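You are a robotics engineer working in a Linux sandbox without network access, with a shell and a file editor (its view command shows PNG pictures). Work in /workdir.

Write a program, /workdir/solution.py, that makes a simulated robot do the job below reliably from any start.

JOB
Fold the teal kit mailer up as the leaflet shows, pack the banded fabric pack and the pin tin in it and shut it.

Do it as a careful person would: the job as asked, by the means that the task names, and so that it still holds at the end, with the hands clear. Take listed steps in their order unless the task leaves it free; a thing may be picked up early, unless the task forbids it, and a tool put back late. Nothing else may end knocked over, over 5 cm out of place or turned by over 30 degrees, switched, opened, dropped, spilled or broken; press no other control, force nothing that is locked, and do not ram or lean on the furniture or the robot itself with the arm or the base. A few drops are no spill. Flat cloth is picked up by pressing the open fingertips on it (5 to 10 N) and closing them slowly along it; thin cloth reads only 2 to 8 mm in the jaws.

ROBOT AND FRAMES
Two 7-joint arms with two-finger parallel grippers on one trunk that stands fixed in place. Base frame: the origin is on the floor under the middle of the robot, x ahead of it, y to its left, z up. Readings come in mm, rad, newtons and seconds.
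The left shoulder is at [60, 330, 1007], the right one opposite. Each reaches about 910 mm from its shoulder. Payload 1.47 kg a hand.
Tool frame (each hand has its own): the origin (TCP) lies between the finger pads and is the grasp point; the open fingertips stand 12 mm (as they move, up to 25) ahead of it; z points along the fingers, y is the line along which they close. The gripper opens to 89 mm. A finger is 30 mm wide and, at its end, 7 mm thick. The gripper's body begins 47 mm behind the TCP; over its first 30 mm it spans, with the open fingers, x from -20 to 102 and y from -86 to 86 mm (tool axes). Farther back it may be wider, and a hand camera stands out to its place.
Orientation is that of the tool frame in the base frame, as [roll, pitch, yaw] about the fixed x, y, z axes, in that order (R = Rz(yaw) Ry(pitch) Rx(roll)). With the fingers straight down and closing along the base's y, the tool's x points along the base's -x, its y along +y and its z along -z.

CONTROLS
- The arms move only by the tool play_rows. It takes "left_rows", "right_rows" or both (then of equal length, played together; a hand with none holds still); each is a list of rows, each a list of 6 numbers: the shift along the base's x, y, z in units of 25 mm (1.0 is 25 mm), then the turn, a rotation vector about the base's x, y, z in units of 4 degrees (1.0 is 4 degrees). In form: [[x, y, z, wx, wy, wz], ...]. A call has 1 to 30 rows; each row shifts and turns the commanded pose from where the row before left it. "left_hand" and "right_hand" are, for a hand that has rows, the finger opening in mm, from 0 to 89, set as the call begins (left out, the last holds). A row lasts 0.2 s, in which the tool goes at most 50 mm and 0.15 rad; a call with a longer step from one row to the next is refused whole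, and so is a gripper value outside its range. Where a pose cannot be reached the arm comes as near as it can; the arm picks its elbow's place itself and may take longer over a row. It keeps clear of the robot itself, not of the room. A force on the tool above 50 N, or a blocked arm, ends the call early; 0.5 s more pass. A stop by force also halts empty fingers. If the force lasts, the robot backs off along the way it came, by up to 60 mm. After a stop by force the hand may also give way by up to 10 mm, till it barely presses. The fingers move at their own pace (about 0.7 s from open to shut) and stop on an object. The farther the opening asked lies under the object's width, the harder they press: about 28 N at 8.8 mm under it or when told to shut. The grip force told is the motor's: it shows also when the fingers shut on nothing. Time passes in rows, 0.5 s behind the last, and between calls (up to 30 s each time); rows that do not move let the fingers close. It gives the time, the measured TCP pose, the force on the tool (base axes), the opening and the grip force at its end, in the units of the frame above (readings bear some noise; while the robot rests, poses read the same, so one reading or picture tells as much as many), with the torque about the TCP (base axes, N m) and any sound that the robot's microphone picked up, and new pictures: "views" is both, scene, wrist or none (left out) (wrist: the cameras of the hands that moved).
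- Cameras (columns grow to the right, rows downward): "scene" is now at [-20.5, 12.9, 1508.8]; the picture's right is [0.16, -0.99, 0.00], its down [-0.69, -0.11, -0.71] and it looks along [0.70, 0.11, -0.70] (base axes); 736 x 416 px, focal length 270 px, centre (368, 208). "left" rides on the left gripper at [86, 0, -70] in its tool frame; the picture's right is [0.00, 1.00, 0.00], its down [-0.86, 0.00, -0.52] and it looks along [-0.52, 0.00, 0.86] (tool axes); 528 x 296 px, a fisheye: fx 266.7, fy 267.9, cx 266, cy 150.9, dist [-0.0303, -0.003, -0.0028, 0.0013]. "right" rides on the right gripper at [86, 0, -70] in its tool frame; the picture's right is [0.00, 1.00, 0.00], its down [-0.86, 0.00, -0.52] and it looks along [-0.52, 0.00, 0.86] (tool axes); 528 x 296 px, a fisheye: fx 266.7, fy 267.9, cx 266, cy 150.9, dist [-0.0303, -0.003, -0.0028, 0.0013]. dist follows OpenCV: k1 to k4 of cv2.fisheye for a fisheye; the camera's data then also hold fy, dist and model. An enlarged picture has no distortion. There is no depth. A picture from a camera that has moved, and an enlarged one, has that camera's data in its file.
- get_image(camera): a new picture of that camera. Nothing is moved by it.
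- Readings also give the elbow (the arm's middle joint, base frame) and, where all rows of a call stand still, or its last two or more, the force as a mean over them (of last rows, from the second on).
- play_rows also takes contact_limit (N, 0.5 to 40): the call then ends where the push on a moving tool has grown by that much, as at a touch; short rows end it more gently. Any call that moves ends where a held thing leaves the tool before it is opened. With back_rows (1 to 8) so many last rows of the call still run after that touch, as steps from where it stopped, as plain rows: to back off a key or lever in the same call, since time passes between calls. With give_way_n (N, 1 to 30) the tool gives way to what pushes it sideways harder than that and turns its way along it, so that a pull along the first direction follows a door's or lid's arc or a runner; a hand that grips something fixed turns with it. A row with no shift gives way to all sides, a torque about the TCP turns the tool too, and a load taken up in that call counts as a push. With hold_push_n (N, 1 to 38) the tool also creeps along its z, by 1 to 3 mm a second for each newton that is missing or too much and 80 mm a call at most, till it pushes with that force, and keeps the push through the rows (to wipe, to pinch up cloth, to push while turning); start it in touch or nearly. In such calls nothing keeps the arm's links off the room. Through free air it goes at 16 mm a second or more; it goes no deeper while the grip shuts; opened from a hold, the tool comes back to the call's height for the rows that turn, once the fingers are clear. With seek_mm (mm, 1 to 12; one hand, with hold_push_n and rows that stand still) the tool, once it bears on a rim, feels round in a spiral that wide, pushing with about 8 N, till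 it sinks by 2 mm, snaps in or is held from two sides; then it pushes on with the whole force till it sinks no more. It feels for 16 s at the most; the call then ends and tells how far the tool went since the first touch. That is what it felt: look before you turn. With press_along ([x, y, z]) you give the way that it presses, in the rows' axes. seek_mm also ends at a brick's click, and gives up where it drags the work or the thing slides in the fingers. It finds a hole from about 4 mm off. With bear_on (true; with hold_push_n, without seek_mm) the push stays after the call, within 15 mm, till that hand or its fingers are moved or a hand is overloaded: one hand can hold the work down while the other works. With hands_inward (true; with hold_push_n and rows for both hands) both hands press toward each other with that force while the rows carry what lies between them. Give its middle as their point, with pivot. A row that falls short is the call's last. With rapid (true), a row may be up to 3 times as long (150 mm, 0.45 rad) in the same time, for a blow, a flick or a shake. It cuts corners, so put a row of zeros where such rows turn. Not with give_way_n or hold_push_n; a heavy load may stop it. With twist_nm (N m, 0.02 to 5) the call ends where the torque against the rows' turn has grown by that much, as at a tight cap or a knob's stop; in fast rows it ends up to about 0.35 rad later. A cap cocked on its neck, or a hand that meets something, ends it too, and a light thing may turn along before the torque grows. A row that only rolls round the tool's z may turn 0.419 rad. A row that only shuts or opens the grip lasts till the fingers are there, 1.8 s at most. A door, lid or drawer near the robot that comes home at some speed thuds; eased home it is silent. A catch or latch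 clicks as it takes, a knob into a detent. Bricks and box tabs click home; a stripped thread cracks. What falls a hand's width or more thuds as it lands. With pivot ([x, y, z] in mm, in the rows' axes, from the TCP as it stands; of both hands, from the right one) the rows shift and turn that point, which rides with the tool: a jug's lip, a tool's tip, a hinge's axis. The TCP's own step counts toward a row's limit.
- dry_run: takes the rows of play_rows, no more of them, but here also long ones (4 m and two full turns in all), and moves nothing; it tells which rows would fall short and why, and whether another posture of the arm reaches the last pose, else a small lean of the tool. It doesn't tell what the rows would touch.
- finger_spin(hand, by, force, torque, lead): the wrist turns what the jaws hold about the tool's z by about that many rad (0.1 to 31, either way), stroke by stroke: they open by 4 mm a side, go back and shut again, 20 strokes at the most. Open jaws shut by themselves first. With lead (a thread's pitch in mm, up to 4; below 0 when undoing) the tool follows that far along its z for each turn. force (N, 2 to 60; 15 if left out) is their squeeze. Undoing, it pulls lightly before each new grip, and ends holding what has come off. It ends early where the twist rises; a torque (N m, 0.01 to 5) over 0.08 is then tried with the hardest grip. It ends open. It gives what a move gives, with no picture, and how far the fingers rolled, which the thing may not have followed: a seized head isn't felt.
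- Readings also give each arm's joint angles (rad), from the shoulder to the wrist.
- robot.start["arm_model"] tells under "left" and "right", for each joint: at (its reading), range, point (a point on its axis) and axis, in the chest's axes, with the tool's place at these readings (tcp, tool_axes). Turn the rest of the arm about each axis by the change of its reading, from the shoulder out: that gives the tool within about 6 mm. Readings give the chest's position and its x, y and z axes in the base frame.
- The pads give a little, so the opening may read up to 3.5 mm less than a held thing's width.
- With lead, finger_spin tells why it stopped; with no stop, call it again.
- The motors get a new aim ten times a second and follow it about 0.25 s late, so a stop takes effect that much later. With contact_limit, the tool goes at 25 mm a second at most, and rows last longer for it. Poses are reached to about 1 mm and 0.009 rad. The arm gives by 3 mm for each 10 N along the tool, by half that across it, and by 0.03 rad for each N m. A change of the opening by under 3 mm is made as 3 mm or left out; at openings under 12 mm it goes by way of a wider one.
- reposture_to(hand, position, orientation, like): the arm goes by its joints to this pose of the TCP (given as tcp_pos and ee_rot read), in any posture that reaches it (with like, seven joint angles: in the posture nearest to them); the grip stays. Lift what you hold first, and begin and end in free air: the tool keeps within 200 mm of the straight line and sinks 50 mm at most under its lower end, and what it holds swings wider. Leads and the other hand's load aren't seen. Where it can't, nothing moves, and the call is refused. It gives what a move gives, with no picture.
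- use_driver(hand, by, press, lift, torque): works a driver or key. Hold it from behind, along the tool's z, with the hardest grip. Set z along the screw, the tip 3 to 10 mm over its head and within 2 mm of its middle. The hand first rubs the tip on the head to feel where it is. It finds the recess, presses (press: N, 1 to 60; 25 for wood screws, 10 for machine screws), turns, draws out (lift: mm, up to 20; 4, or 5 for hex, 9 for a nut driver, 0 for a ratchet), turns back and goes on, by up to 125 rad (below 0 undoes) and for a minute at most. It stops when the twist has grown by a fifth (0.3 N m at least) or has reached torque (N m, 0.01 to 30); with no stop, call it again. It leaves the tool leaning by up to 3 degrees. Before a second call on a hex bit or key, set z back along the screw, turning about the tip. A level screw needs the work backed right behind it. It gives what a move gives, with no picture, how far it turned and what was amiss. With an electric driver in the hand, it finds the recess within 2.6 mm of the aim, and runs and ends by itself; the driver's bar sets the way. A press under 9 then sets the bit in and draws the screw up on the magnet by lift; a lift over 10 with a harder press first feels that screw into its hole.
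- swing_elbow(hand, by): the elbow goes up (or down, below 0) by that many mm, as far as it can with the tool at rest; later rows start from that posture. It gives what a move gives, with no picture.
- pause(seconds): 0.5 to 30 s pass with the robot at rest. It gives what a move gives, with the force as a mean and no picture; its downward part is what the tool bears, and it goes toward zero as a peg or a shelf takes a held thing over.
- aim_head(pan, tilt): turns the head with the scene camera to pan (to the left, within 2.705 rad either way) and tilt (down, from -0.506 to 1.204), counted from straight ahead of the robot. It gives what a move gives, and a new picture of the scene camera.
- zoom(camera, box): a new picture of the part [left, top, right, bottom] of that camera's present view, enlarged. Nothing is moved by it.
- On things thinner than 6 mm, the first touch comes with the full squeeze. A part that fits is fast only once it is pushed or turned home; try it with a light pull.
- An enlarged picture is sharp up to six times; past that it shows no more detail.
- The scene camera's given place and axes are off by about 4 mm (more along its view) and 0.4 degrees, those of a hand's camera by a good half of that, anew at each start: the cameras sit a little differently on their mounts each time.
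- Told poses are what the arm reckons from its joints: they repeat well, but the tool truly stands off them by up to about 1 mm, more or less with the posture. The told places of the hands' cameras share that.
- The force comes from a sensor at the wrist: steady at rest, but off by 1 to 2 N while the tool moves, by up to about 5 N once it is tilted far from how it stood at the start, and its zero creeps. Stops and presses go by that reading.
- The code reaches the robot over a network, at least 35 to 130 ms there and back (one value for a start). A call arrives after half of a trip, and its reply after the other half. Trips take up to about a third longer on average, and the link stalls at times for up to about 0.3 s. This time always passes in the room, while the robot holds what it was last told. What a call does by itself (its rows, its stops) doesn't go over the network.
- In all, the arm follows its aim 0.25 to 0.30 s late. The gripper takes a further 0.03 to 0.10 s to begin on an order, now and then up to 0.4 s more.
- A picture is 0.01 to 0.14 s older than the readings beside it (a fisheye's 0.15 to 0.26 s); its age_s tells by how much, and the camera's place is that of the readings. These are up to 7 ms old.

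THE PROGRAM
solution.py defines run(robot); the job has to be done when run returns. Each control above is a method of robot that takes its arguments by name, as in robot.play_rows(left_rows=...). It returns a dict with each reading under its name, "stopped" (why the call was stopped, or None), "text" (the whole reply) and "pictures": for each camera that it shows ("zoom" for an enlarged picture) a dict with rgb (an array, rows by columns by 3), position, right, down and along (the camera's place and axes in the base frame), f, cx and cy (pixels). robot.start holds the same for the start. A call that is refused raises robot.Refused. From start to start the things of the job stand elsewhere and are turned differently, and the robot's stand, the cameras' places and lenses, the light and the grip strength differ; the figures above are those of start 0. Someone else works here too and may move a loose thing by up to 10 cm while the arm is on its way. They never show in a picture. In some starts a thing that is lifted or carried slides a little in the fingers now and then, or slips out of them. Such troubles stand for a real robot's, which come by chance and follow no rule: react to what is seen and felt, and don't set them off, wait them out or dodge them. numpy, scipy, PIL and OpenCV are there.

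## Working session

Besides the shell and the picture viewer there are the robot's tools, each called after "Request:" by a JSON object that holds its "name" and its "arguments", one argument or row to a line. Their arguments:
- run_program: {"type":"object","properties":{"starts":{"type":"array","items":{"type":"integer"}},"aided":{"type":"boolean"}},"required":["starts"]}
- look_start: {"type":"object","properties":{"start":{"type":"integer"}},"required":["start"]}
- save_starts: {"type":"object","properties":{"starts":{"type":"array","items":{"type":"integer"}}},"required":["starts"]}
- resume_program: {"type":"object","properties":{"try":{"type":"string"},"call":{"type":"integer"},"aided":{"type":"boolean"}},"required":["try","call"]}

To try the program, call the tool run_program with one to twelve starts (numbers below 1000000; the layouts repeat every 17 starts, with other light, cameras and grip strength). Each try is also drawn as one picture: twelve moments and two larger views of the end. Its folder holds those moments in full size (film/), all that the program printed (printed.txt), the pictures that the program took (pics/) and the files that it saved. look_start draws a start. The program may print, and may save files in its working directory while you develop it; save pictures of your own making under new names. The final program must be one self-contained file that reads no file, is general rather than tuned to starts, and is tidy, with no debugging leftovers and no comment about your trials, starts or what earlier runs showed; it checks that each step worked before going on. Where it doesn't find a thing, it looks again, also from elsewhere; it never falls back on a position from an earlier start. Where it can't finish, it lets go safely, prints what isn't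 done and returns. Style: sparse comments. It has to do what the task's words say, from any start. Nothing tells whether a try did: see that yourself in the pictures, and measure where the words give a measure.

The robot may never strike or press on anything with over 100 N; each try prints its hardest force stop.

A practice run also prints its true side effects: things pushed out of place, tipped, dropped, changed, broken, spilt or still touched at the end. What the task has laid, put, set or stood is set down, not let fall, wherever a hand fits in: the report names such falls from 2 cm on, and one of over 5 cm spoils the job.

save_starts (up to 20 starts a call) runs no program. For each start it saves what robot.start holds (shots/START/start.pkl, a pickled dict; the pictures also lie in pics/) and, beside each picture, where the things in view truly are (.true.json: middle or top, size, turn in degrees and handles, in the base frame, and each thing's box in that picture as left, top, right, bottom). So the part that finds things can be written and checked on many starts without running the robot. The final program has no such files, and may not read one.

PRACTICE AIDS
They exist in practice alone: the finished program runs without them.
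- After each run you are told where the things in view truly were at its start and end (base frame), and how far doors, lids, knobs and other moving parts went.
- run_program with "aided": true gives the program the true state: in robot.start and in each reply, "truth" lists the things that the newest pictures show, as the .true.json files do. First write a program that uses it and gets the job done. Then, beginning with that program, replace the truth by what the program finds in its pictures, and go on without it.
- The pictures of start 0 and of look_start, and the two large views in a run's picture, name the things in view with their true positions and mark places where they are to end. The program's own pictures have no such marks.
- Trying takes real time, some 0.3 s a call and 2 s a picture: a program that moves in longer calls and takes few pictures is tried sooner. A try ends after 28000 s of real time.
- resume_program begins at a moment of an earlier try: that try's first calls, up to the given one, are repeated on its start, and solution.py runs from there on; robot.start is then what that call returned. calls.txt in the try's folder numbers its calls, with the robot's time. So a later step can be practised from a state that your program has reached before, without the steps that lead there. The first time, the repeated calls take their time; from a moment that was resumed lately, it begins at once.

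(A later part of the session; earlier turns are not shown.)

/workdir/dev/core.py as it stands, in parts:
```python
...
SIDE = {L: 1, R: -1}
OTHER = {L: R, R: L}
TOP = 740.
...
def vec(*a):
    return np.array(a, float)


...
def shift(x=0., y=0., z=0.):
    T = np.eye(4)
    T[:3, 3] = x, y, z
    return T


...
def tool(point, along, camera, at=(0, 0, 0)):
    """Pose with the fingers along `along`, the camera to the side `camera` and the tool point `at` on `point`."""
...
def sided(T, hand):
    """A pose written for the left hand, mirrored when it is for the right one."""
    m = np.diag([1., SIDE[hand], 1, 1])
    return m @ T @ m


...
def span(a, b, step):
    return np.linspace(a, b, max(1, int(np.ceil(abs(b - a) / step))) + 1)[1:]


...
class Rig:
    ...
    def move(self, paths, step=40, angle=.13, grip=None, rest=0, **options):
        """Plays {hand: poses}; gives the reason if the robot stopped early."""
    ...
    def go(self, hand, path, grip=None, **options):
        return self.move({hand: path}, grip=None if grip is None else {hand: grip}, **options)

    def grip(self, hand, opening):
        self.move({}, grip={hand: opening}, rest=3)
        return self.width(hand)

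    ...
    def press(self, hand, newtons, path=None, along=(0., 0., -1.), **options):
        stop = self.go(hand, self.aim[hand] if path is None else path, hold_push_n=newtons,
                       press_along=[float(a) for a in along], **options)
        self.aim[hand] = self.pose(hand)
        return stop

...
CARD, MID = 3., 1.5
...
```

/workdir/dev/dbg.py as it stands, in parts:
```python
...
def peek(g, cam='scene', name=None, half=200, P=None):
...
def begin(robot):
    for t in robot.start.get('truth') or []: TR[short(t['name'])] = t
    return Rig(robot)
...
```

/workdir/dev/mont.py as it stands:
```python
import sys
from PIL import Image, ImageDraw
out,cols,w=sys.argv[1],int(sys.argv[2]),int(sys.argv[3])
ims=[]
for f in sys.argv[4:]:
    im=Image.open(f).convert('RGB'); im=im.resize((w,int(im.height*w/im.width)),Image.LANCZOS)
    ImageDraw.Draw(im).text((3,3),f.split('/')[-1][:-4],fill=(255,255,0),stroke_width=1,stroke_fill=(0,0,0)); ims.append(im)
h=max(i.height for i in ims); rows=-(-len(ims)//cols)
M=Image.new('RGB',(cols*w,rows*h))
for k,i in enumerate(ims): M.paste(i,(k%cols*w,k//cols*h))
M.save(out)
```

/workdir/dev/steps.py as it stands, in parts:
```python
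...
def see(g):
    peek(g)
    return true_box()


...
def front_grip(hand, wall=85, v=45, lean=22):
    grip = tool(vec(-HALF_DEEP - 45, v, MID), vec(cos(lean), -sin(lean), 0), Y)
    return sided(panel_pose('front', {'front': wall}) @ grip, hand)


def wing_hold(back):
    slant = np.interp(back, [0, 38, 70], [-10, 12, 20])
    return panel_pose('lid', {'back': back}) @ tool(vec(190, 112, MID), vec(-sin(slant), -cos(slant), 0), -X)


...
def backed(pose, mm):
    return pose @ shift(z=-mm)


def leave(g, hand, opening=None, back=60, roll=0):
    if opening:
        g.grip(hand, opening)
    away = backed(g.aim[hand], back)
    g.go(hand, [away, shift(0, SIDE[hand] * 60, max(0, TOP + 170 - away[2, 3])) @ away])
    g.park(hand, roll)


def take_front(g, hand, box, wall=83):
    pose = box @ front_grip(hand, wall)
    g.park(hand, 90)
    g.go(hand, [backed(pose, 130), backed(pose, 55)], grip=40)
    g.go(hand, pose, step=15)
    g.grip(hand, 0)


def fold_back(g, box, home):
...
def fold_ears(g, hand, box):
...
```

Request:
{"name": "resume_program", "arguments": {
  "try": "runs/022_start4",
  "call": 84,
  "aided": true
}}

```text
start 4: the program ran to its end; ended at 537 s after 93 calls; force stops 0; side effects: none; picture: runs/025_start4/film.png
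truly, at the start (base frame, mm): teal kit mailer middle [630.0, -135.0, 741.0], turned 17.0 degrees; banded fabric pack middle [552.0, 222.0, 749.0], turned -69.0 degrees; teal kit mailer inside top [628.0, -132.0, 743.0], turned 17.0 degrees; pin tin middle [632.0, -372.0, 749.0], turned -121.0 degrees; teal kit mailer left lid wing middle [483.0, 3.0, 741.0], turned to 0.0 degrees (shut 90.0, open 0.0); teal kit mailer tuck flap middle [555.0, 111.0, 741.0], turned to -0.0 degrees (shut 90.0, open 0.0); teal kit mailer lid middle [579.0, 32.0, 741.0], turned to -0.0 degrees (shut 90.0, open 0.0); teal kit mailer left inner wall middle [448.0, -190.0, 741.0], turned to 0.0 degrees (shut 90.0, open 0.0); teal kit mailer left wall top middle [481.0, -180.0, 741.0], turned to 0.0 degrees (shut 90.0, open 0.0); teal kit mailer left outer wall middle [515.0, -170.0, 741.0], turned to -0.0 degrees (shut 90.0, open 0.0); teal kit mailer left back ear middle [499.0, -84.0, 741.0], turned to 0.0 degrees (shut 90.0, open 0.0); teal kit mailer left front ear middle [549.0, -250.0, 741.0], turned to -0.0 degrees (shut 90.0, open 0.0); teal kit mailer back wall middle [604.0, -51.0, 741.0], turned to -0.0 degrees (shut 90.0, open 0.0); teal kit mailer right lid wing middle [675.0, 61.0, 741.0], turned to 0.0 degrees (shut 90.0, open 0.0); teal kit mailer right back ear middle [710.0, -21.0, 741.0], turned to 0.0 degrees (shut 90.0, open 0.0); teal kit mailer front wall middle [655.0, -219.0, 741.0], turned to 0.0 degrees (shut 90.0, open 0.0)
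truly, at the end (base frame, mm): teal kit mailer middle [472.0, 0.0, 741.0], turned -90.0 degrees; banded fabric pack middle [566.0, 283.0, 749.0], turned -45.0 degrees; teal kit mailer inside top [476.0, 0.0, 743.0], turned -90.0 degrees; pin tin middle [632.0, -372.0, 749.0], turned -121.0 degrees; teal kit mailer right inner wall middle [472.0, -189.0, 742.0], turned to 0.2 degrees (shut 90.0, open 0.0); teal kit mailer left inner wall middle [472.0, 189.0, 742.0], turned to -0.0 degrees (shut 90.0, open 0.0); teal kit mailer right wall top middle [472.0, -155.0, 742.0], turned to -0.3 degrees (shut 90.0, open 0.0); teal kit mailer left wall top middle [472.0, 155.0, 742.0], turned to -0.0 degrees (shut 90.0, open 0.0); teal kit mailer right lid wing middle [580.0, -101.0, 848.0], turned to 0.8 degrees (shut 90.0, open 0.0); teal kit mailer right front ear middle [436.0, -88.0, 774.0], turned to 82.2 degrees (shut 90.0, open 0.0); teal kit mailer left front ear middle [437.0, 88.0, 774.0], turned to 81.7 degrees (shut 90.0, open 0.0); teal kit mailer left lid wing middle [581.0, 100.0, 848.0], turned to 0.8 degrees (shut 90.0, open 0.0); teal kit mailer right outer wall middle [472.0, -120.0, 742.0], turned to 0.1 degrees (shut 90.0, open 0.0); teal kit mailer left outer wall middle [472.0, 120.0, 742.0], turned to 0.1 degrees (shut 90.0, open 0.0); teal kit mailer right back ear middle [520.0, -90.0, 779.0], turned to 78.2 degrees (shut 90.0, open 0.0); teal kit mailer left back ear middle [520.0, 90.0, 779.0], turned to 77.3 degrees (shut 90.0, open 0.0)
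truly, parts that move: teal kit mailer left lid wing turns from 90 (shut) to 0 (open) degrees: 0 at the start, -0.2 to 3.5 on the way, 0.8 at the end; teal kit mailer tuck flap turns from 90 (shut) to 0 (open) degrees: -0 at the start, -0 to 0.2 on the way, 0.1 at the end; teal kit mailer lid turns from 90 (shut) to 0 (open) degrees: -0 at the start, -0 to 9.7 on the way, 0.2 at the end; teal kit mailer left inner wall turns from 90 (shut) to 0 (open) degrees: 0 at the start, 0 to 0 on the way, -0 at the end; teal kit mailer left wall top turns from 90 (shut) to 0 (open) degrees: 0 at the start, 0 to 0 on the way, -0 at the end; teal kit mailer left outer wall turns from 90 (shut) to 0 (open) degrees: -0 at the start, -0.1 to 0.2 on the way, 0.1 at the end; teal kit mailer left back ear turns from 90 (shut) to 0 (open) degrees: 0 at the start, -3.2 to 147 on the way, 77.3 at the end; teal kit mailer left front ear turns from 90 (shut) to 0 (open) degrees: -0 at the start, -0.6 to 154.1 on the way, 81.7 at the end
     box [445.0, 1.0, 742.0] -88.0 tilt 0 fro=82
     box [471.0, 0.0, 742.0] -90.0 tilt 0 fro=83
    rolled box [472.0, -11.0, 811.0] -90.0 tilt 21 fro=76 rinn=3 rout=2 rtop=4
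    wingL box [472.0, -11.0, 811.0] -90.0 tilt 21 fro=76 rinn=3 rout=2 rtop=4
wing 2.8 [-0.2 -0.2  0.7]
    lowered box [469.0, 1.0, 759.0] -90.0 tilt 18 bac=2 fro=100
    pressed box [454.0, -7.0, 741.0] -87.0 tilt 0 bac=25 fro=82 lwin=2 lid=10
     box [446.0, -10.0, 747.0] -86.0 tilt 2 bac=32 fro=82 lwin=2 lid=2
    over box [445.0, -10.0, 742.0] -86.0 tilt 0 lwin=4
[1.  0.5 0.9]
     box [445.0, -10.0, 742.0] -86.0 tilt 0 lwin=4
    backdone box [445.0, -10.0, 742.0] -86.0 tilt 0 
CALL 40
     box [445.0, -10.0, 742.0] -86.0 tilt 0 
    leftback box [472.0, -1.0, 742.0] -90.0 tilt 0 bac=62 fro=85 lbear=147
[-0.6  0.2  1.2]
     box [472.0, -1.0, 742.0] -90.0 tilt 0 bac=62 fro=85 lbear=78
    leftfront box [472.0, -1.0, 742.0] -90.0 tilt 0 bac=63 fro=85 lbear=77 lfear=154
[0.7 0.  1.2]
     box [472.0, -1.0, 742.0] -90.0 tilt 0 bac=63 fro=85 lbear=77 lfear=82
CALL 66
     box [472.0, -1.0, 741.0] -90.0 tilt 0 lbear=77 lfear=82
    rightback box [472.0, 0.0, 742.0] -90.0 tilt 0 bac=62 fro=84 lbear=77 lfear=82 rbear=148
[-0.1 -1.   0.7]
     box [472.0, 0.0, 742.0] -90.0 tilt 0 bac=62 fro=85 lbear=77 lfear=82 rbear=78
    rightfront box [472.0, 0.0, 742.0] -90.0 tilt 0 bac=63 fro=85 lbear=77 lfear=82 rbear=78 rfear=155
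[ 0.8 -1.1  0.7]
     box [472.0, 0.0, 742.0] -90.0 tilt 0 bac=63 fro=85 lbear=77 lfear=82 rbear=78 rfear=82
CALL 92
    ears box [472.0, 0.0, 741.0] -90.0 tilt 0 lbear=77 lfear=82 rbear=78 rfear=82
```

```bash
cd /workdir; ls; cat dev/core.py
```

```text
dev
pics
runs
shots
solution.py
start0
import cv2
import numpy as np
from scipy.spatial.transform import Rotation

L, R = 'left', 'right'
SIDE = {L: 1, R: -1}
OTHER = {L: R, R: L}
TOP = 740.
PARK = np.array([400., 360, 980])


class Trouble(Exception):
    pass


def vec(*a):
    return np.array(a, float)


def unit(a):
    a = np.asarray(a, float)
    return a / np.linalg.norm(a)


def sin(deg):
    return np.sin(np.radians(deg))


def cos(deg):
    return np.cos(np.radians(deg))


def shift(x=0., y=0., z=0.):
    T = np.eye(4)
    T[:3, 3] = x, y, z
    return T


def turn(axis, deg, about=(0, 0, 0)):
    T = np.eye(4)
    T[:3, :3] = cv2.Rodrigues(unit(axis) * np.radians(deg))[0]
    T[:3, 3] = about - T[:3, :3] @ about
    return T


X, Y, Z = np.eye(3)
inv = np.linalg.inv


def apply(T, points):
    return np.asarray(points, float) @ T[:3, :3].T + T[:3, 3]


def rotvec(M):
    return Rotation.from_matrix(M[:3, :3]).as_rotvec()


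def tool(point, along, camera, at=(0, 0, 0)):
    """Pose with the fingers along `along`, the camera to the side `camera` and the tool point `at` on `point`."""
    z = unit(along)
    x = unit(camera - z * np.dot(camera, z))
    T = np.eye(4)
    T[:3, :3] = np.column_stack([x, np.cross(z, x), z])
    T[:3, 3] = point - T[:3, :3] @ at
    return T


def sided(T, hand):
    """A pose written for the left hand, mirrored when it is for the right one."""
    m = np.diag([1., SIDE[hand], 1, 1])
    return m @ T @ m


def tip(opening):
    return float(np.interp(opening, [0, 20, 40, 60, 75, 89], [24.6, 25, 24.1, 21, 17.2, 12]))


def span(a, b, step):
    return np.linspace(a, b, max(1, int(np.ceil(abs(b - a) / step))) + 1)[1:]


def between(a, b, step, angle):
    d, w = (b - a)[:3, 3], rotvec(b[:3, :3] @ a[:3, :3].T)
    n = max(1, int(np.ceil(max(np.linalg.norm(d) / step, np.linalg.norm(w) / angle) - 1e-6)))
    return n, d / n, w / n


class Rig:
    def __init__(self, robot):
        self.robot, self.now, self.heard = robot, dict(robot.start), ''
        self.aim = {h: self.pose(h) for h in SIDE}

    def call(self, name, **args):
        reply = getattr(self.robot, name)(**args)
        self.now.update(reply)
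        return reply

    def pose(self, hand):
        T = shift(*self.now[hand + '_tcp_pos'])
        T[:3, :3] = Rotation.from_euler('xyz', self.now[hand + '_ee_rot']).as_matrix()
        return T

    def force(self, hand):
        return np.array(self.now[hand + '_wrist_force'])

    def width(self, hand):
        return self.now[hand + '_gripper_width']

    def move(self, paths, step=40, angle=.13, grip=None, rest=0, **options):
        """Plays {hand: poses}; gives the reason if the robot stopped early."""
        grip = grip or {}
        rows = {h: [] for h in {**paths, **grip}}
        for h, path in paths.items():
            for goal in np.reshape(path, (-1, 4, 4)):
                n, d, w = between(self.aim[h], goal, step, angle)
                rows[h] += [np.r_[d / 25, np.degrees(w) / 4].tolist()] * n
                self.aim[h] = goal
        count = max(1, max(map(len, rows.values())) + rest)
        for i in range(0, count, 30):
            args = {h + '_rows': (r + [[0.] * 6] * count)[i:min(count, i + 30)] for h, r in rows.items()}
            args.update({h + '_hand': float(w) for h, w in grip.items() if i == 0})
            reply = self.call('play_rows', **args, **options)
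            short = 'out of reach' in reply['text']
            if reply['stopped'] or short:
                self.aim.update({h: self.pose(h) for h in rows})
                if short:
                    raise Trouble('a pose is out of reach')
                return reply['stopped']

    def go(self, hand, path, grip=None, **options):
        return self.move({hand: path}, grip=None if grip is None else {hand: grip}, **options)

    def grip(self, hand, opening):
        self.move({}, grip={hand: opening}, rest=3)
        return self.width(hand)

    def park(self, hand, roll=0):
        """Goes by the joints to the hand's own side, with the camera turned outward by `roll` degrees."""
        s = SIDE[hand]
        goal = sided(tool(PARK, -Z, vec(cos(roll), sin(roll), 0)), hand)
        self.call('reposture_to', hand=hand, position=goal[:3, 3].tolist(),
                  orientation=Rotation.from_matrix(goal[:3, :3]).as_euler('xyz').tolist(),
                  like=[.3 * s, -.4, -.4 * s, 2.4, -.2 * s, 1.1, float(s * np.radians(roll))])
        self.aim[hand] = goal

    def press(self, hand, newtons, path=None, along=(0., 0., -1.), **options):
        stop = self.go(hand, self.aim[hand] if path is None else path, hold_push_n=newtons,
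                       press_along=[float(a) for a in along], **options)
        self.aim[hand] = self.pose(hand)
        return stop

    def wait(self, seconds):
        for _ in range(int(np.ceil(seconds / 30))):
            self.call('pause', seconds=seconds / np.ceil(seconds / 30))


# The blank in its own frame: x to the lid, y to the left, z up from the table. Each panel is given
# with its parent, a point and the direction of its crease, and its outline.
CARD, MID = 3., 1.5
HALF_DEEP, HALF_WIDE, HIGH = 56.5, 88.3, 63.1


def both(half):
    return half + [(u, -v) for u, v in half[::-1]]


PANELS = {
    'base': (None, None, None, both([(-56.5, 88.3), (56.5, 88.3)])),
    'front': ('base', (-56.5, 0), Y, both([(-109.5, 0), (-112.4, 7.1), (-119.5, 10), (-119.5, 85), (-56.5, 85)])),
    'back': ('base', (56.5, 0), -Y, both([(56.5, 85), (119.6, 85)])),
    'lid': ('back', (119.6, 0), -Y, both([(119.6, 77.3), (229.1, 77.3)])),
    'tuck': ('lid', (229.1, 0), -Y, both([(229.1, 72), (266, 72), (276, 69.3), (283.3, 62), (286, 52)])),
}
for _hand, _s in SIDE.items():
    for _name, _parent, _v, _outline in (
            ('front ear', 'front', 85, [(-59, 85), (-117, 85), (-116, 112), (-102, 137), (-59, 137)]),
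            ('back ear', 'back', 85, [(59, 85), (117, 85), (116, 112), (102, 137), (59, 137)]),
            ('outer', 'base', 88.3, [(-57.7, 88.3), (57.7, 88.3), (57.7, 151.4), (-57.7, 151.4)]),
            ('top', _hand + ' outer', 151.4, [(-57.7, 151.4), (57.7, 151.4), (57.7, 158.2), (-57.7, 158.2)]),
            ('inner', _hand + ' top', 158.2, [(-53.7, 158.2), (53.7, 158.2), (51, 220.2), (-51, 220.2)]),
            ('wing', 'lid', 77.3, [(120.5, 77.3), (135, 102), (150, 116), (170, 130), (206, 130), (223, 77.3)])):
        PANELS[f'{_hand} {_name}'] = (_parent, (0, _s * _v), _s * X, [(u, _s * v) for u, v in _outline])


def panel_pose(name, folds):
    parent, point, axis, _ = PANELS[name]
    if parent is None:
        return np.eye(4)
    return panel_pose(parent, folds) @ turn(axis, folds.get(name, 0), (*point, MID))
```

```bash
cd /workdir; cat dev/dbg.py; cat dev/steps.py; cat dev/mk.sh; tail -60 solution.py; ls runs/025_start4
```

```text
np.set_printoptions(precision=1, suppress=True, linewidth=200)
from PIL import Image
TR = {}
def short(n):
    n = n.replace('teal kit mailer', '').strip() or 'base'
    for a, b in (('wall top', 'top'), (' wall', ''), ('lid wing', 'wing'), ('tuck flap', 'tuck'), ('banded fabric ', ''), ('pin ', '')): n = n.replace(a, b)
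    return n
_call = Rig.call
VERB = [0]
def call(s, name, **a):
    r = _call(s, name, **a); s.n = getattr(s, 'n', 0) + 1
    for t in r.get('truth') or []: TR[short(t['name'])] = t
    if name in ('get_image', 'zoom', 'dry_run'): return r
    hs = [h for h in SIDE if h + '_rows' in a or a.get('hand') == h]
    ex = [l for l in r['text'].split('\n') if not l.startswith(('left_', 'right_', 'time', 'chest', 'head pan', 'left joints', 'right joints', 'taken'))]
    if VERB[0] or [e for e in ex if "changed by as much" not in e and "still press" not in e]:
        for h in hs:
            print(f"#{s.n} t{r['time']:.0f} {h[0]} p{s.pose(h)[:3,3]} F{s.force(h)} w{s.width(h)}", np.round(r[h + '_joint angles'], 1) if VERB[0] > 1 or name == 'reposture_to' else '')
        if ex: print('    ', ' | '.join(ex)[:260])
    return r
Rig.call = call
def project_(pic, P):
    d = np.atleast_2d(P) - np.array(pic['position'])
    c = d @ np.array([pic['right'], pic['down'], pic['along']]).T
    if pic.get('model') == 'fisheye':
        r = np.hypot(c[:,0], c[:,1]); t = np.arctan2(r, c[:,2]); k = pic['dist']
        td = t*(1+k[0]*t**2+k[1]*t**4+k[2]*t**6+k[3]*t**8)
        return np.c_[pic['cx']+pic['f']*td*c[:,0]/r, pic['cy']+pic['fy']*td*c[:,1]/r]
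    return np.c_[pic['cx']+pic['f']*c[:,0]/c[:,2], pic['cy']+pic.get('fy',pic['f'])*c[:,1]/c[:,2]]
def true_box():
    m = TR['base']
    return shift(*m['centre'][:2], 740) @ turn(Z, m['yaw'] + 90)
def peek(g, cam='scene', name=None, half=200, P=None):
    if cam == 'scene' and getattr(g, 'spic', None) is not None:
        pic = g.spic
        P = vec(*TR['base']['centre'][:2], 800) if P is None else P
        c = project_(pic, P)[0]; hw = half * pic['f'] / np.linalg.norm(P - pic['position']); hh = hw * 416 / 736
        r = g.call('zoom', camera='scene', box=[int(x) for x in (max(0, c[0]-hw), max(0, c[1]-hh), min(736, c[0]+hw), min(416, c[1]+hh))]); out = r['pictures']['zoom']
    else:
        r = g.call('get_image', camera=cam); out = r['pictures'][cam]
        if cam == 'scene': g.spic = out
    if name: Image.fromarray(out['rgb']).save(name + '.png')
    b = TR['base']
    print('   ', name or '', 'box', b['centre'], b['yaw'], 'tilt', b['tilt'], ' '.join(''.join(w[0] for w in short(t['name']).split()[:-1]) + short(t['name']).split()[-1][:3] + '=%d' % round(t['now']) for t in sorted(r['truth'], key=lambda t: t['name']) if 'now' in t and abs(t['now']) > 1.5))
    return out
def begin(robot):
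    for t in robot.start.get('truth') or []: TR[short(t['name'])] = t
    return Rig(robot)
def dry(g, hand, path, label=''):
    a = g.aim[hand]; rows = []
    for T in path:
        rows.append(np.r_[(T - a)[:3, 3] / 25, np.degrees(rotvec(T[:3, :3] @ a[:3, :3].T)) / 4].tolist()); a = T
    t = g.robot.dry_run(**{hand + '_rows': rows})['text']
    print(label, t.replace('\n', ' | ')[:330])




def top_view(pic, xs, ys, z):
    P = np.stack(np.broadcast_arrays(xs[:, None], ys[None], z), -1)
    q = project_(pic, P.reshape(-1, 3)).reshape(len(xs), len(ys), 2).astype(np.float32)
    return cv2.remap(pic['rgb'], q - .5, None, cv2.INTER_LINEAR)


def table_edge(pic):
    xs, ys = np.arange(300., 520), np.arange(-450., 450, 3)
    shade = np.log(top_view(pic, xs, ys, TOP)[..., 0] + 5.)
    rise = np.median(shade[6:] - shade[:-6], axis=1)
    last = np.flatnonzero(rise > .4 * rise.max())[-1]
    return xs[last - 5 + np.argmax(rise[last - 5:last + 1])] + 3


def see(g):
    peek(g)
    return true_box()


def yaw(T):
    return np.degrees(np.arctan2(T[1, 0], T[0, 0]))


def slide_blank(g, goal):
    middle = vec(35, 0, 0)
    for stroke in range(12):
        box = see(g)
        c, off = apply(box, middle), yaw(goal @ inv(box))
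        way = apply(goal, middle) - c
        print('  off', round(off, 1), way)
        if abs(off) < 3 and abs(way[0]) < 5 and abs(way[1]) < 15:
            return box
        off = np.clip(off, -25, 25)
        way *= min(1, 60 / np.linalg.norm(way))
        paths = {}
        for h, s in SIDE.items():
            spots = [c + k * way + apply(turn(Z, k * off), s * 90 * Y) for k in np.linspace(-.5, 1.5, 9)]
            paths[h] = [tool(p + (CARD + 1) * Z, vec(.35, -.3 * s, -1), X, (0, 0, 29)) for p in spots]
        g.move({h: [shift(z=60) @ p[0], shift(z=4) @ p[0]] for h, p in paths.items()}, grip={L: 0, R: 0})
        g.move({h: g.aim[h] for h in SIDE}, rest=5, hold_push_n=8, press_along=[0, 0, -1])
        for h in SIDE:
            g.aim[h] = paths[h][0]
        g.move({h: p[1:] for h, p in paths.items()}, step=10, hold_push_n=8, press_along=[0, 0, -1])
        g.aim.update({h: g.pose(h) for h in SIDE})
        g.move({h: [shift(z=50) @ g.aim[h]] for h in SIDE})
        print('  asked', off, way)


def hold_down(g, hand, pose, newtons=18):
    g.go(hand, [shift(z=50) @ pose, shift(z=5) @ pose], grip=0)
    g.press(hand, newtons, shift(x=-4) @ g.aim[hand], step=1, rest=5, bear_on=True)


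def front_push(angle, r=50):
    point = apply(panel_pose('front', {'front': angle}), (-HALF_DEEP - r, -45, 0))
    return tool(point, vec(.55, .65, -1), X, (15, 0, 24.6))


FINGERTIP = np.array([(x, y, 24.6) for x in (-15, 15) for y in (-4.5, 4.5)]
                     + [(x, y, 17) for x in (-11, 11) for y in (-13, 13)])


def against(point, normal, along, camera):
    """Pose of the shut fingers with their foremost corner on a face whose outward normal is given."""
    T = tool(point, along, camera)
    return T @ shift(*-FINGERTIP[np.argmin(FINGERTIP @ T[:3, :3].T @ normal)])


def front_grip(hand, wall=85, v=45, lean=22):
    grip = tool(vec(-HALF_DEEP - 45, v, MID), vec(cos(lean), -sin(lean), 0), Y)
    return sided(panel_pose('front', {'front': wall}) @ grip, hand)


def wing_hold(back):
    slant = np.interp(back, [0, 38, 70], [-10, 12, 20])
    return panel_pose('lid', {'back': back}) @ tool(vec(190, 112, MID), vec(-sin(slant), -cos(slant), 0), -X)


def ear_push(hand, end, angle):
    back = end == 'back'
    wall = np.interp(angle, [-15, 0, 60, 90, 155], [82, 88, 88, 82, 70]) if back else 85
    ear = panel_pose(f'left {end} ear', {end: wall, f'left {end} ear': angle})
    point = apply(ear, ((HALF_DEEP + 24) * (1 if back else -1), 85 + np.interp(angle, [0, 85, 95, 120, 155], [41, 44, 24, 28, 38]), 0))
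    along = vec(np.interp(angle, [0, 60, 155], [.1, .15, .3]), np.interp(angle, [60, 120], [-1.3, -.8]), -1) if back else vec(0, -.6, -1)
    return sided(against(point, -ear[:3, 2], along, -X), hand)


def backed(pose, mm):
    return pose @ shift(z=-mm)


def leave(g, hand, opening=None, back=60, roll=0):
    if opening:
        g.grip(hand, opening)
    away = backed(g.aim[hand], back)
    g.go(hand, [away, shift(0, SIDE[hand] * 60, max(0, TOP + 170 - away[2, 3])) @ away])
    g.park(hand, roll)


def take_front(g, hand, box, wall=83):
    pose = box @ front_grip(hand, wall)
    g.park(hand, 90)
    g.go(hand, [backed(pose, 130), backed(pose, 55)], grip=40)
    g.go(hand, pose, step=15)
    g.grip(hand, 0)


def fold_back(g, box, home):
    g.park(L, 140)
    take_front(g, R, box)
    hold = front_grip(R, 83)
    g.go(R, home @ hold, step=12)
    peek(g)
    hinge = (-HALF_DEEP, 0, MID)
    rolled = lambda k: home @ turn(X, 20 * k, (0, -220, 0))
    wing = lambda k: rolled(k) @ turn(Y, 26 * k - 20, hinge) @ wing_hold(0)
    g.go(R, [rolled(k) @ hold for k in span(0, 1, .1)], step=10)
    peek(g, name='rolled')
    g.go(L, [shift(-40, 0, 50) @ backed(wing(1), 110), backed(wing(1), 60)], grip=55)
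    g.go(L, wing(1), step=15)
    peek(g, 'left', name='wingL')
    print('wing', g.grip(L, 0), g.force(L))
    g.grip(L, 14)
    ks = span(1, 0, .07)
    g.move({R: [rolled(k) @ hold for k in ks], L: [wing(k) for k in ks]}, step=20)
    peek(g, name='lowered')
    g.grip(R, 40)
    base = home @ sided(tool(vec(10, 20, CARD), vec(.1, -.3, -1), Y, (0, 0, 28)), R)
    g.go(R, [backed(g.aim[R], 70), shift(z=75) @ base])
    g.go(R, shift(z=35) @ base, grip=0)
    g.move({R: shift(z=5) @ base, L: home @ wing_hold(38)}, step=4)
    g.press(R, 15, shift(x=-4) @ g.aim[R], step=1, rest=5, bear_on=True)
    peek(g, name='pressed')
    g.go(L, [home @ wing_hold(a) for a in [*span(38, 78, 5), *span(78, 45, 5)]], step=15)
    side = home @ sided(tool(vec(0, 175, CARD), vec(0, -.5, -1), Y, (0, 0, 29)), R)
    g.go(R, [shift(z=90) @ base, shift(z=90) @ side])
    hold_down(g, R, side)
    peek(g)
    g.go(L, [home @ wing_hold(a) for a in span(45, 145, 5)], step=15, rest=3)
    peek(g, name='over'); print(g.force(L))
    g.wait(30)
    peek(g)
    g.go(L, [home @ wing_hold(a) for a in span(145, 82, 5)], step=20)
    leave(g, L, 40, 80)
    leave(g, R, back=40)
    peek(g, name='backdone')


def fold_ears(g, hand, box):
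    g.park(hand, 140)
    for end in ('back', 'front'):
        start = box @ ear_push(hand, end, -18)
        g.go(hand, [backed(start, 130), backed(start, 50)], grip=0)
        g.go(hand, start, step=20)
        g.go(hand, [box @ ear_push(hand, end, a) for a in span(-18, 155, 9)], step=12, rest=3)
        peek(g, name=hand + end); print(g.force(hand))
        g.go(hand, [box @ ear_push(hand, end, a) for a in span(155, 110, 15)], step=12)
        g.go(hand, shift(0, SIDE[hand] * 30, 90) @ g.aim[hand], step=20)
        peek(g)
#!/bin/bash
cd /workdir/dev; cat core.py dbg.py steps.py - > /workdir/solution.py
    peek(g)
    hinge = (-HALF_DEEP, 0, MID)
    rolled = lambda k: home @ turn(X, 20 * k, (0, -220, 0))
    wing = lambda k: rolled(k) @ turn(Y, 26 * k - 20, hinge) @ wing_hold(0)
    g.go(R, [rolled(k) @ hold for k in span(0, 1, .1)], step=10)
    peek(g, name='rolled')
    g.go(L, [shift(-40, 0, 50) @ backed(wing(1), 110), backed(wing(1), 60)], grip=55)
    g.go(L, wing(1), step=15)
    peek(g, 'left', name='wingL')
    print('wing', g.grip(L, 0), g.force(L))
    g.grip(L, 14)
    ks = span(1, 0, .07)
    g.move({R: [rolled(k) @ hold for k in ks], L: [wing(k) for k in ks]}, step=20)
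    peek(g, name='lowered')
    g.grip(R, 40)
    base = home @ sided(tool(vec(10, 20, CARD), vec(.1, -.3, -1), Y, (0, 0, 28)), R)
    g.go(R, [backed(g.aim[R], 70), shift(z=75) @ base])
    g.go(R, shift(z=35) @ base, grip=0)
    g.move({R: shift(z=5) @ base, L: home @ wing_hold(38)}, step=4)
    g.press(R, 15, shift(x=-4) @ g.aim[R], step=1, rest=5, bear_on=True)
    peek(g, name='pressed')
    g.go(L, [home @ wing_hold(a) for a in [*span(38, 78, 5), *span(78, 45, 5)]], step=15)
    side = home @ sided(tool(vec(0, 175, CARD), vec(0, -.5, -1), Y, (0, 0, 29)), R)
    g.go(R, [shift(z=90) @ base, shift(z=90) @ side])
    hold_down(g, R, side)
    peek(g)
    g.go(L, [home @ wing_hold(a) for a in span(45, 145, 5)], step=15, rest=3)
    peek(g, name='over'); print(g.force(L))
    g.wait(30)
    peek(g)
    g.go(L, [home @ wing_hold(a) for a in span(145, 82, 5)], step=20)
    leave(g, L, 40, 80)
    leave(g, R, back=40)
    peek(g, name='backdone')


def fold_ears(g, hand, box):
    g.park(hand, 140)
    for end in ('back', 'front'):
        start = box @ ear_push(hand, end, -18)
        g.go(hand, [backed(start, 130), backed(start, 50)], grip=0)
        g.go(hand, start, step=20)
        g.go(hand, [box @ ear_push(hand, end, a) for a in span(-18, 155, 9)], step=12, rest=3)
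        peek(g, name=hand + end); print(g.force(hand))
        g.go(hand, [box @ ear_push(hand, end, a) for a in span(155, 110, 15)], step=12)
        g.go(hand, shift(0, SIDE[hand] * 30, 90) @ g.aim[hand], step=20)
        peek(g)
def run(robot):
    g=begin(robot)
    g.move({h:shift(z=100)@g.aim[h] for h in SIDE})
    box=see(g); home=shift(396+76,0,TOP)
    fold_back(g,box,home)
    print('CALL',g.n)
    for h in (L,R):
        box=see(g)
        take_front(g,OTHER[h],box); g.go(OTHER[h],home@front_grip(OTHER[h]),step=10)
        fold_ears(g,h,home)
        leave(g,h); leave(g,OTHER[h],40)
        print('CALL',g.n)
    peek(g,name='ears')
backdone.png
calls.txt
ears.png
film
film.png
leftback.png
leftfront.png
lowered.png
over.png
pics
pressed.png
printed.txt
rightback.png
rightfront.png
rolled.png
solution.py
wingL.png
```

```bash
cd /workdir; cat runs/025_start4/printed.txt | cut -c1-260 | head -80; cd dev; python3 mont.py /tmp/m.png 3 520 ../runs/025_start4/{rolled,lowered,pressed,over,backdone,ears}.png
```

```text
     box [445.0, 1.0, 742.0] -88.0 tilt 0 fro=82
     box [471.0, 0.0, 742.0] -90.0 tilt 0 fro=83
    rolled box [472.0, -11.0, 811.0] -90.0 tilt 21 fro=76 rinn=3 rout=2 rtop=4
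    wingL box [472.0, -11.0, 811.0] -90.0 tilt 21 fro=76 rinn=3 rout=2 rtop=4
wing 2.8 [-0.2 -0.2  0.7]
    lowered box [469.0, 1.0, 759.0] -90.0 tilt 18 bac=2 fro=100
    pressed box [454.0, -7.0, 741.0] -87.0 tilt 0 bac=25 fro=82 lwin=2 lid=10
     box [446.0, -10.0, 747.0] -86.0 tilt 2 bac=32 fro=82 lwin=2 lid=2
    over box [445.0, -10.0, 742.0] -86.0 tilt 0 lwin=4
[1.  0.5 0.9]
     box [445.0, -10.0, 742.0] -86.0 tilt 0 lwin=4
    backdone box [445.0, -10.0, 742.0] -86.0 tilt 0 
CALL 40
     box [445.0, -10.0, 742.0] -86.0 tilt 0 
    leftback box [472.0, -1.0, 742.0] -90.0 tilt 0 bac=62 fro=85 lbear=147
[-0.6  0.2  1.2]
     box [472.0, -1.0, 742.0] -90.0 tilt 0 bac=62 fro=85 lbear=78
    leftfront box [472.0, -1.0, 742.0] -90.0 tilt 0 bac=63 fro=85 lbear=77 lfear=154
[0.7 0.  1.2]
     box [472.0, -1.0, 742.0] -90.0 tilt 0 bac=63 fro=85 lbear=77 lfear=82
CALL 66
     box [472.0, -1.0, 741.0] -90.0 tilt 0 lbear=77 lfear=82
    rightback box [472.0, 0.0, 742.0] -90.0 tilt 0 bac=62 fro=84 lbear=77 lfear=82 rbear=148
[-0.1 -1.   0.7]
     box [472.0, 0.0, 742.0] -90.0 tilt 0 bac=62 fro=85 lbear=77 lfear=82 rbear=78
    rightfront box [472.0, 0.0, 742.0] -90.0 tilt 0 bac=63 fro=85 lbear=77 lfear=82 rbear=78 rfear=155
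[ 0.8 -1.1  0.7]
     box [472.0, 0.0, 742.0] -90.0 tilt 0 bac=63 fro=85 lbear=77 lfear=82 rbear=78 rfear=82
CALL 92
    ears box [472.0, 0.0, 741.0] -90.0 tilt 0 lbear=77 lfear=82 rbear=78 rfear=82
```

View /tmp/m.png

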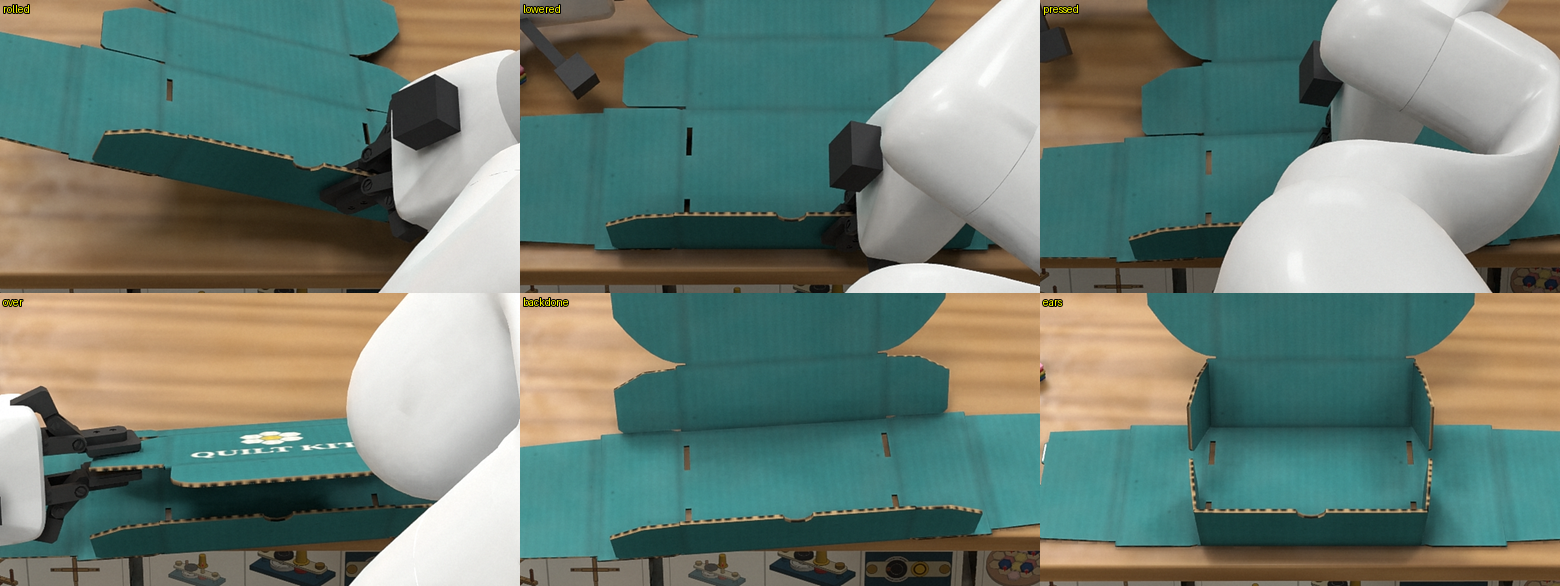

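View /workdir/start0/pics/000_scene.png

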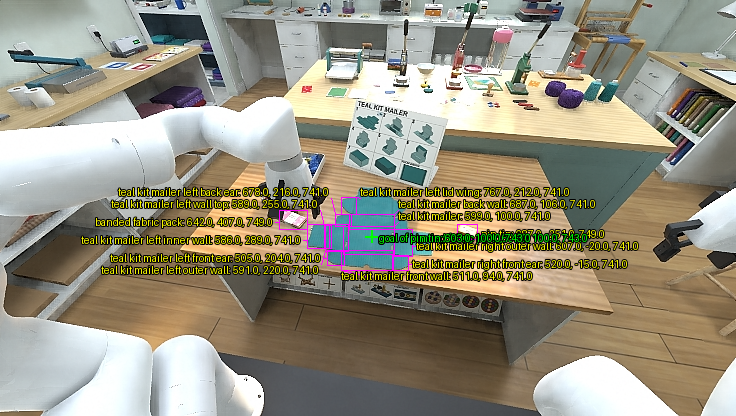

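```bash
cd /workdir/dev; python3 - <<'EOF'
s=open('steps.py').read()
a=s.index("    g.grip(R, 40)\n    base = home"); b=s.index("    side = home @ sided")
s=s[:a]+'''    g.move({}, grip={L: 22, R: 40}, rest=3)
    base = home @ sided(tool(vec(5, 20, CARD), vec(.1, -.3, -1), Y, (0, 0, 28)), R)
    g.go(R, [backed(g.aim[R], 70), shift(z=75) @ base])
    g.go(R, shift(-4, 0, 35) @ base, grip=0)
    g.go(R, shift(z=4) @ base, step=5)
    g.press(R, 15, rest=5, bear_on=True)
    peek(g, name='pressed')
    g.go(L, [home @ wing_hold(a) for a in [*span(33, 82, 5), *span(82, 42, 5)]], step=15)
    peek(g)
'''+s[b:]
s=s.replace('''    g.go(L, [home @ wing_hold(a) for a in span(45, 145, 5)], step=15, rest=3)''','''    g.go(L, [home @ wing_hold(a) for a in span(42, 146, 5)], grip=14, step=15, rest=3)''')
open('steps.py','w').write(s)
EOF
./mk.sh <<'EOF'
def run(robot):
    g=begin(robot)
    g.move({h:shift(z=100)@g.aim[h] for h in SIDE})
    box=see(g); home=shift(396+76,0,TOP)
    fold_back(g,box,home)
    print('CALL',g.n)
    for h in (L,R):
        box=see(g)
        take_front(g,OTHER[h],box); g.go(OTHER[h],home@front_grip(OTHER[h]),step=10)
        fold_ears(g,h,home)
        leave(g,h)
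        print('CALL',g.n)
        if h==L: leave(g,OTHER[h],40)
    peek(g,name='ears')
EOF
```

```text
(no output)
```

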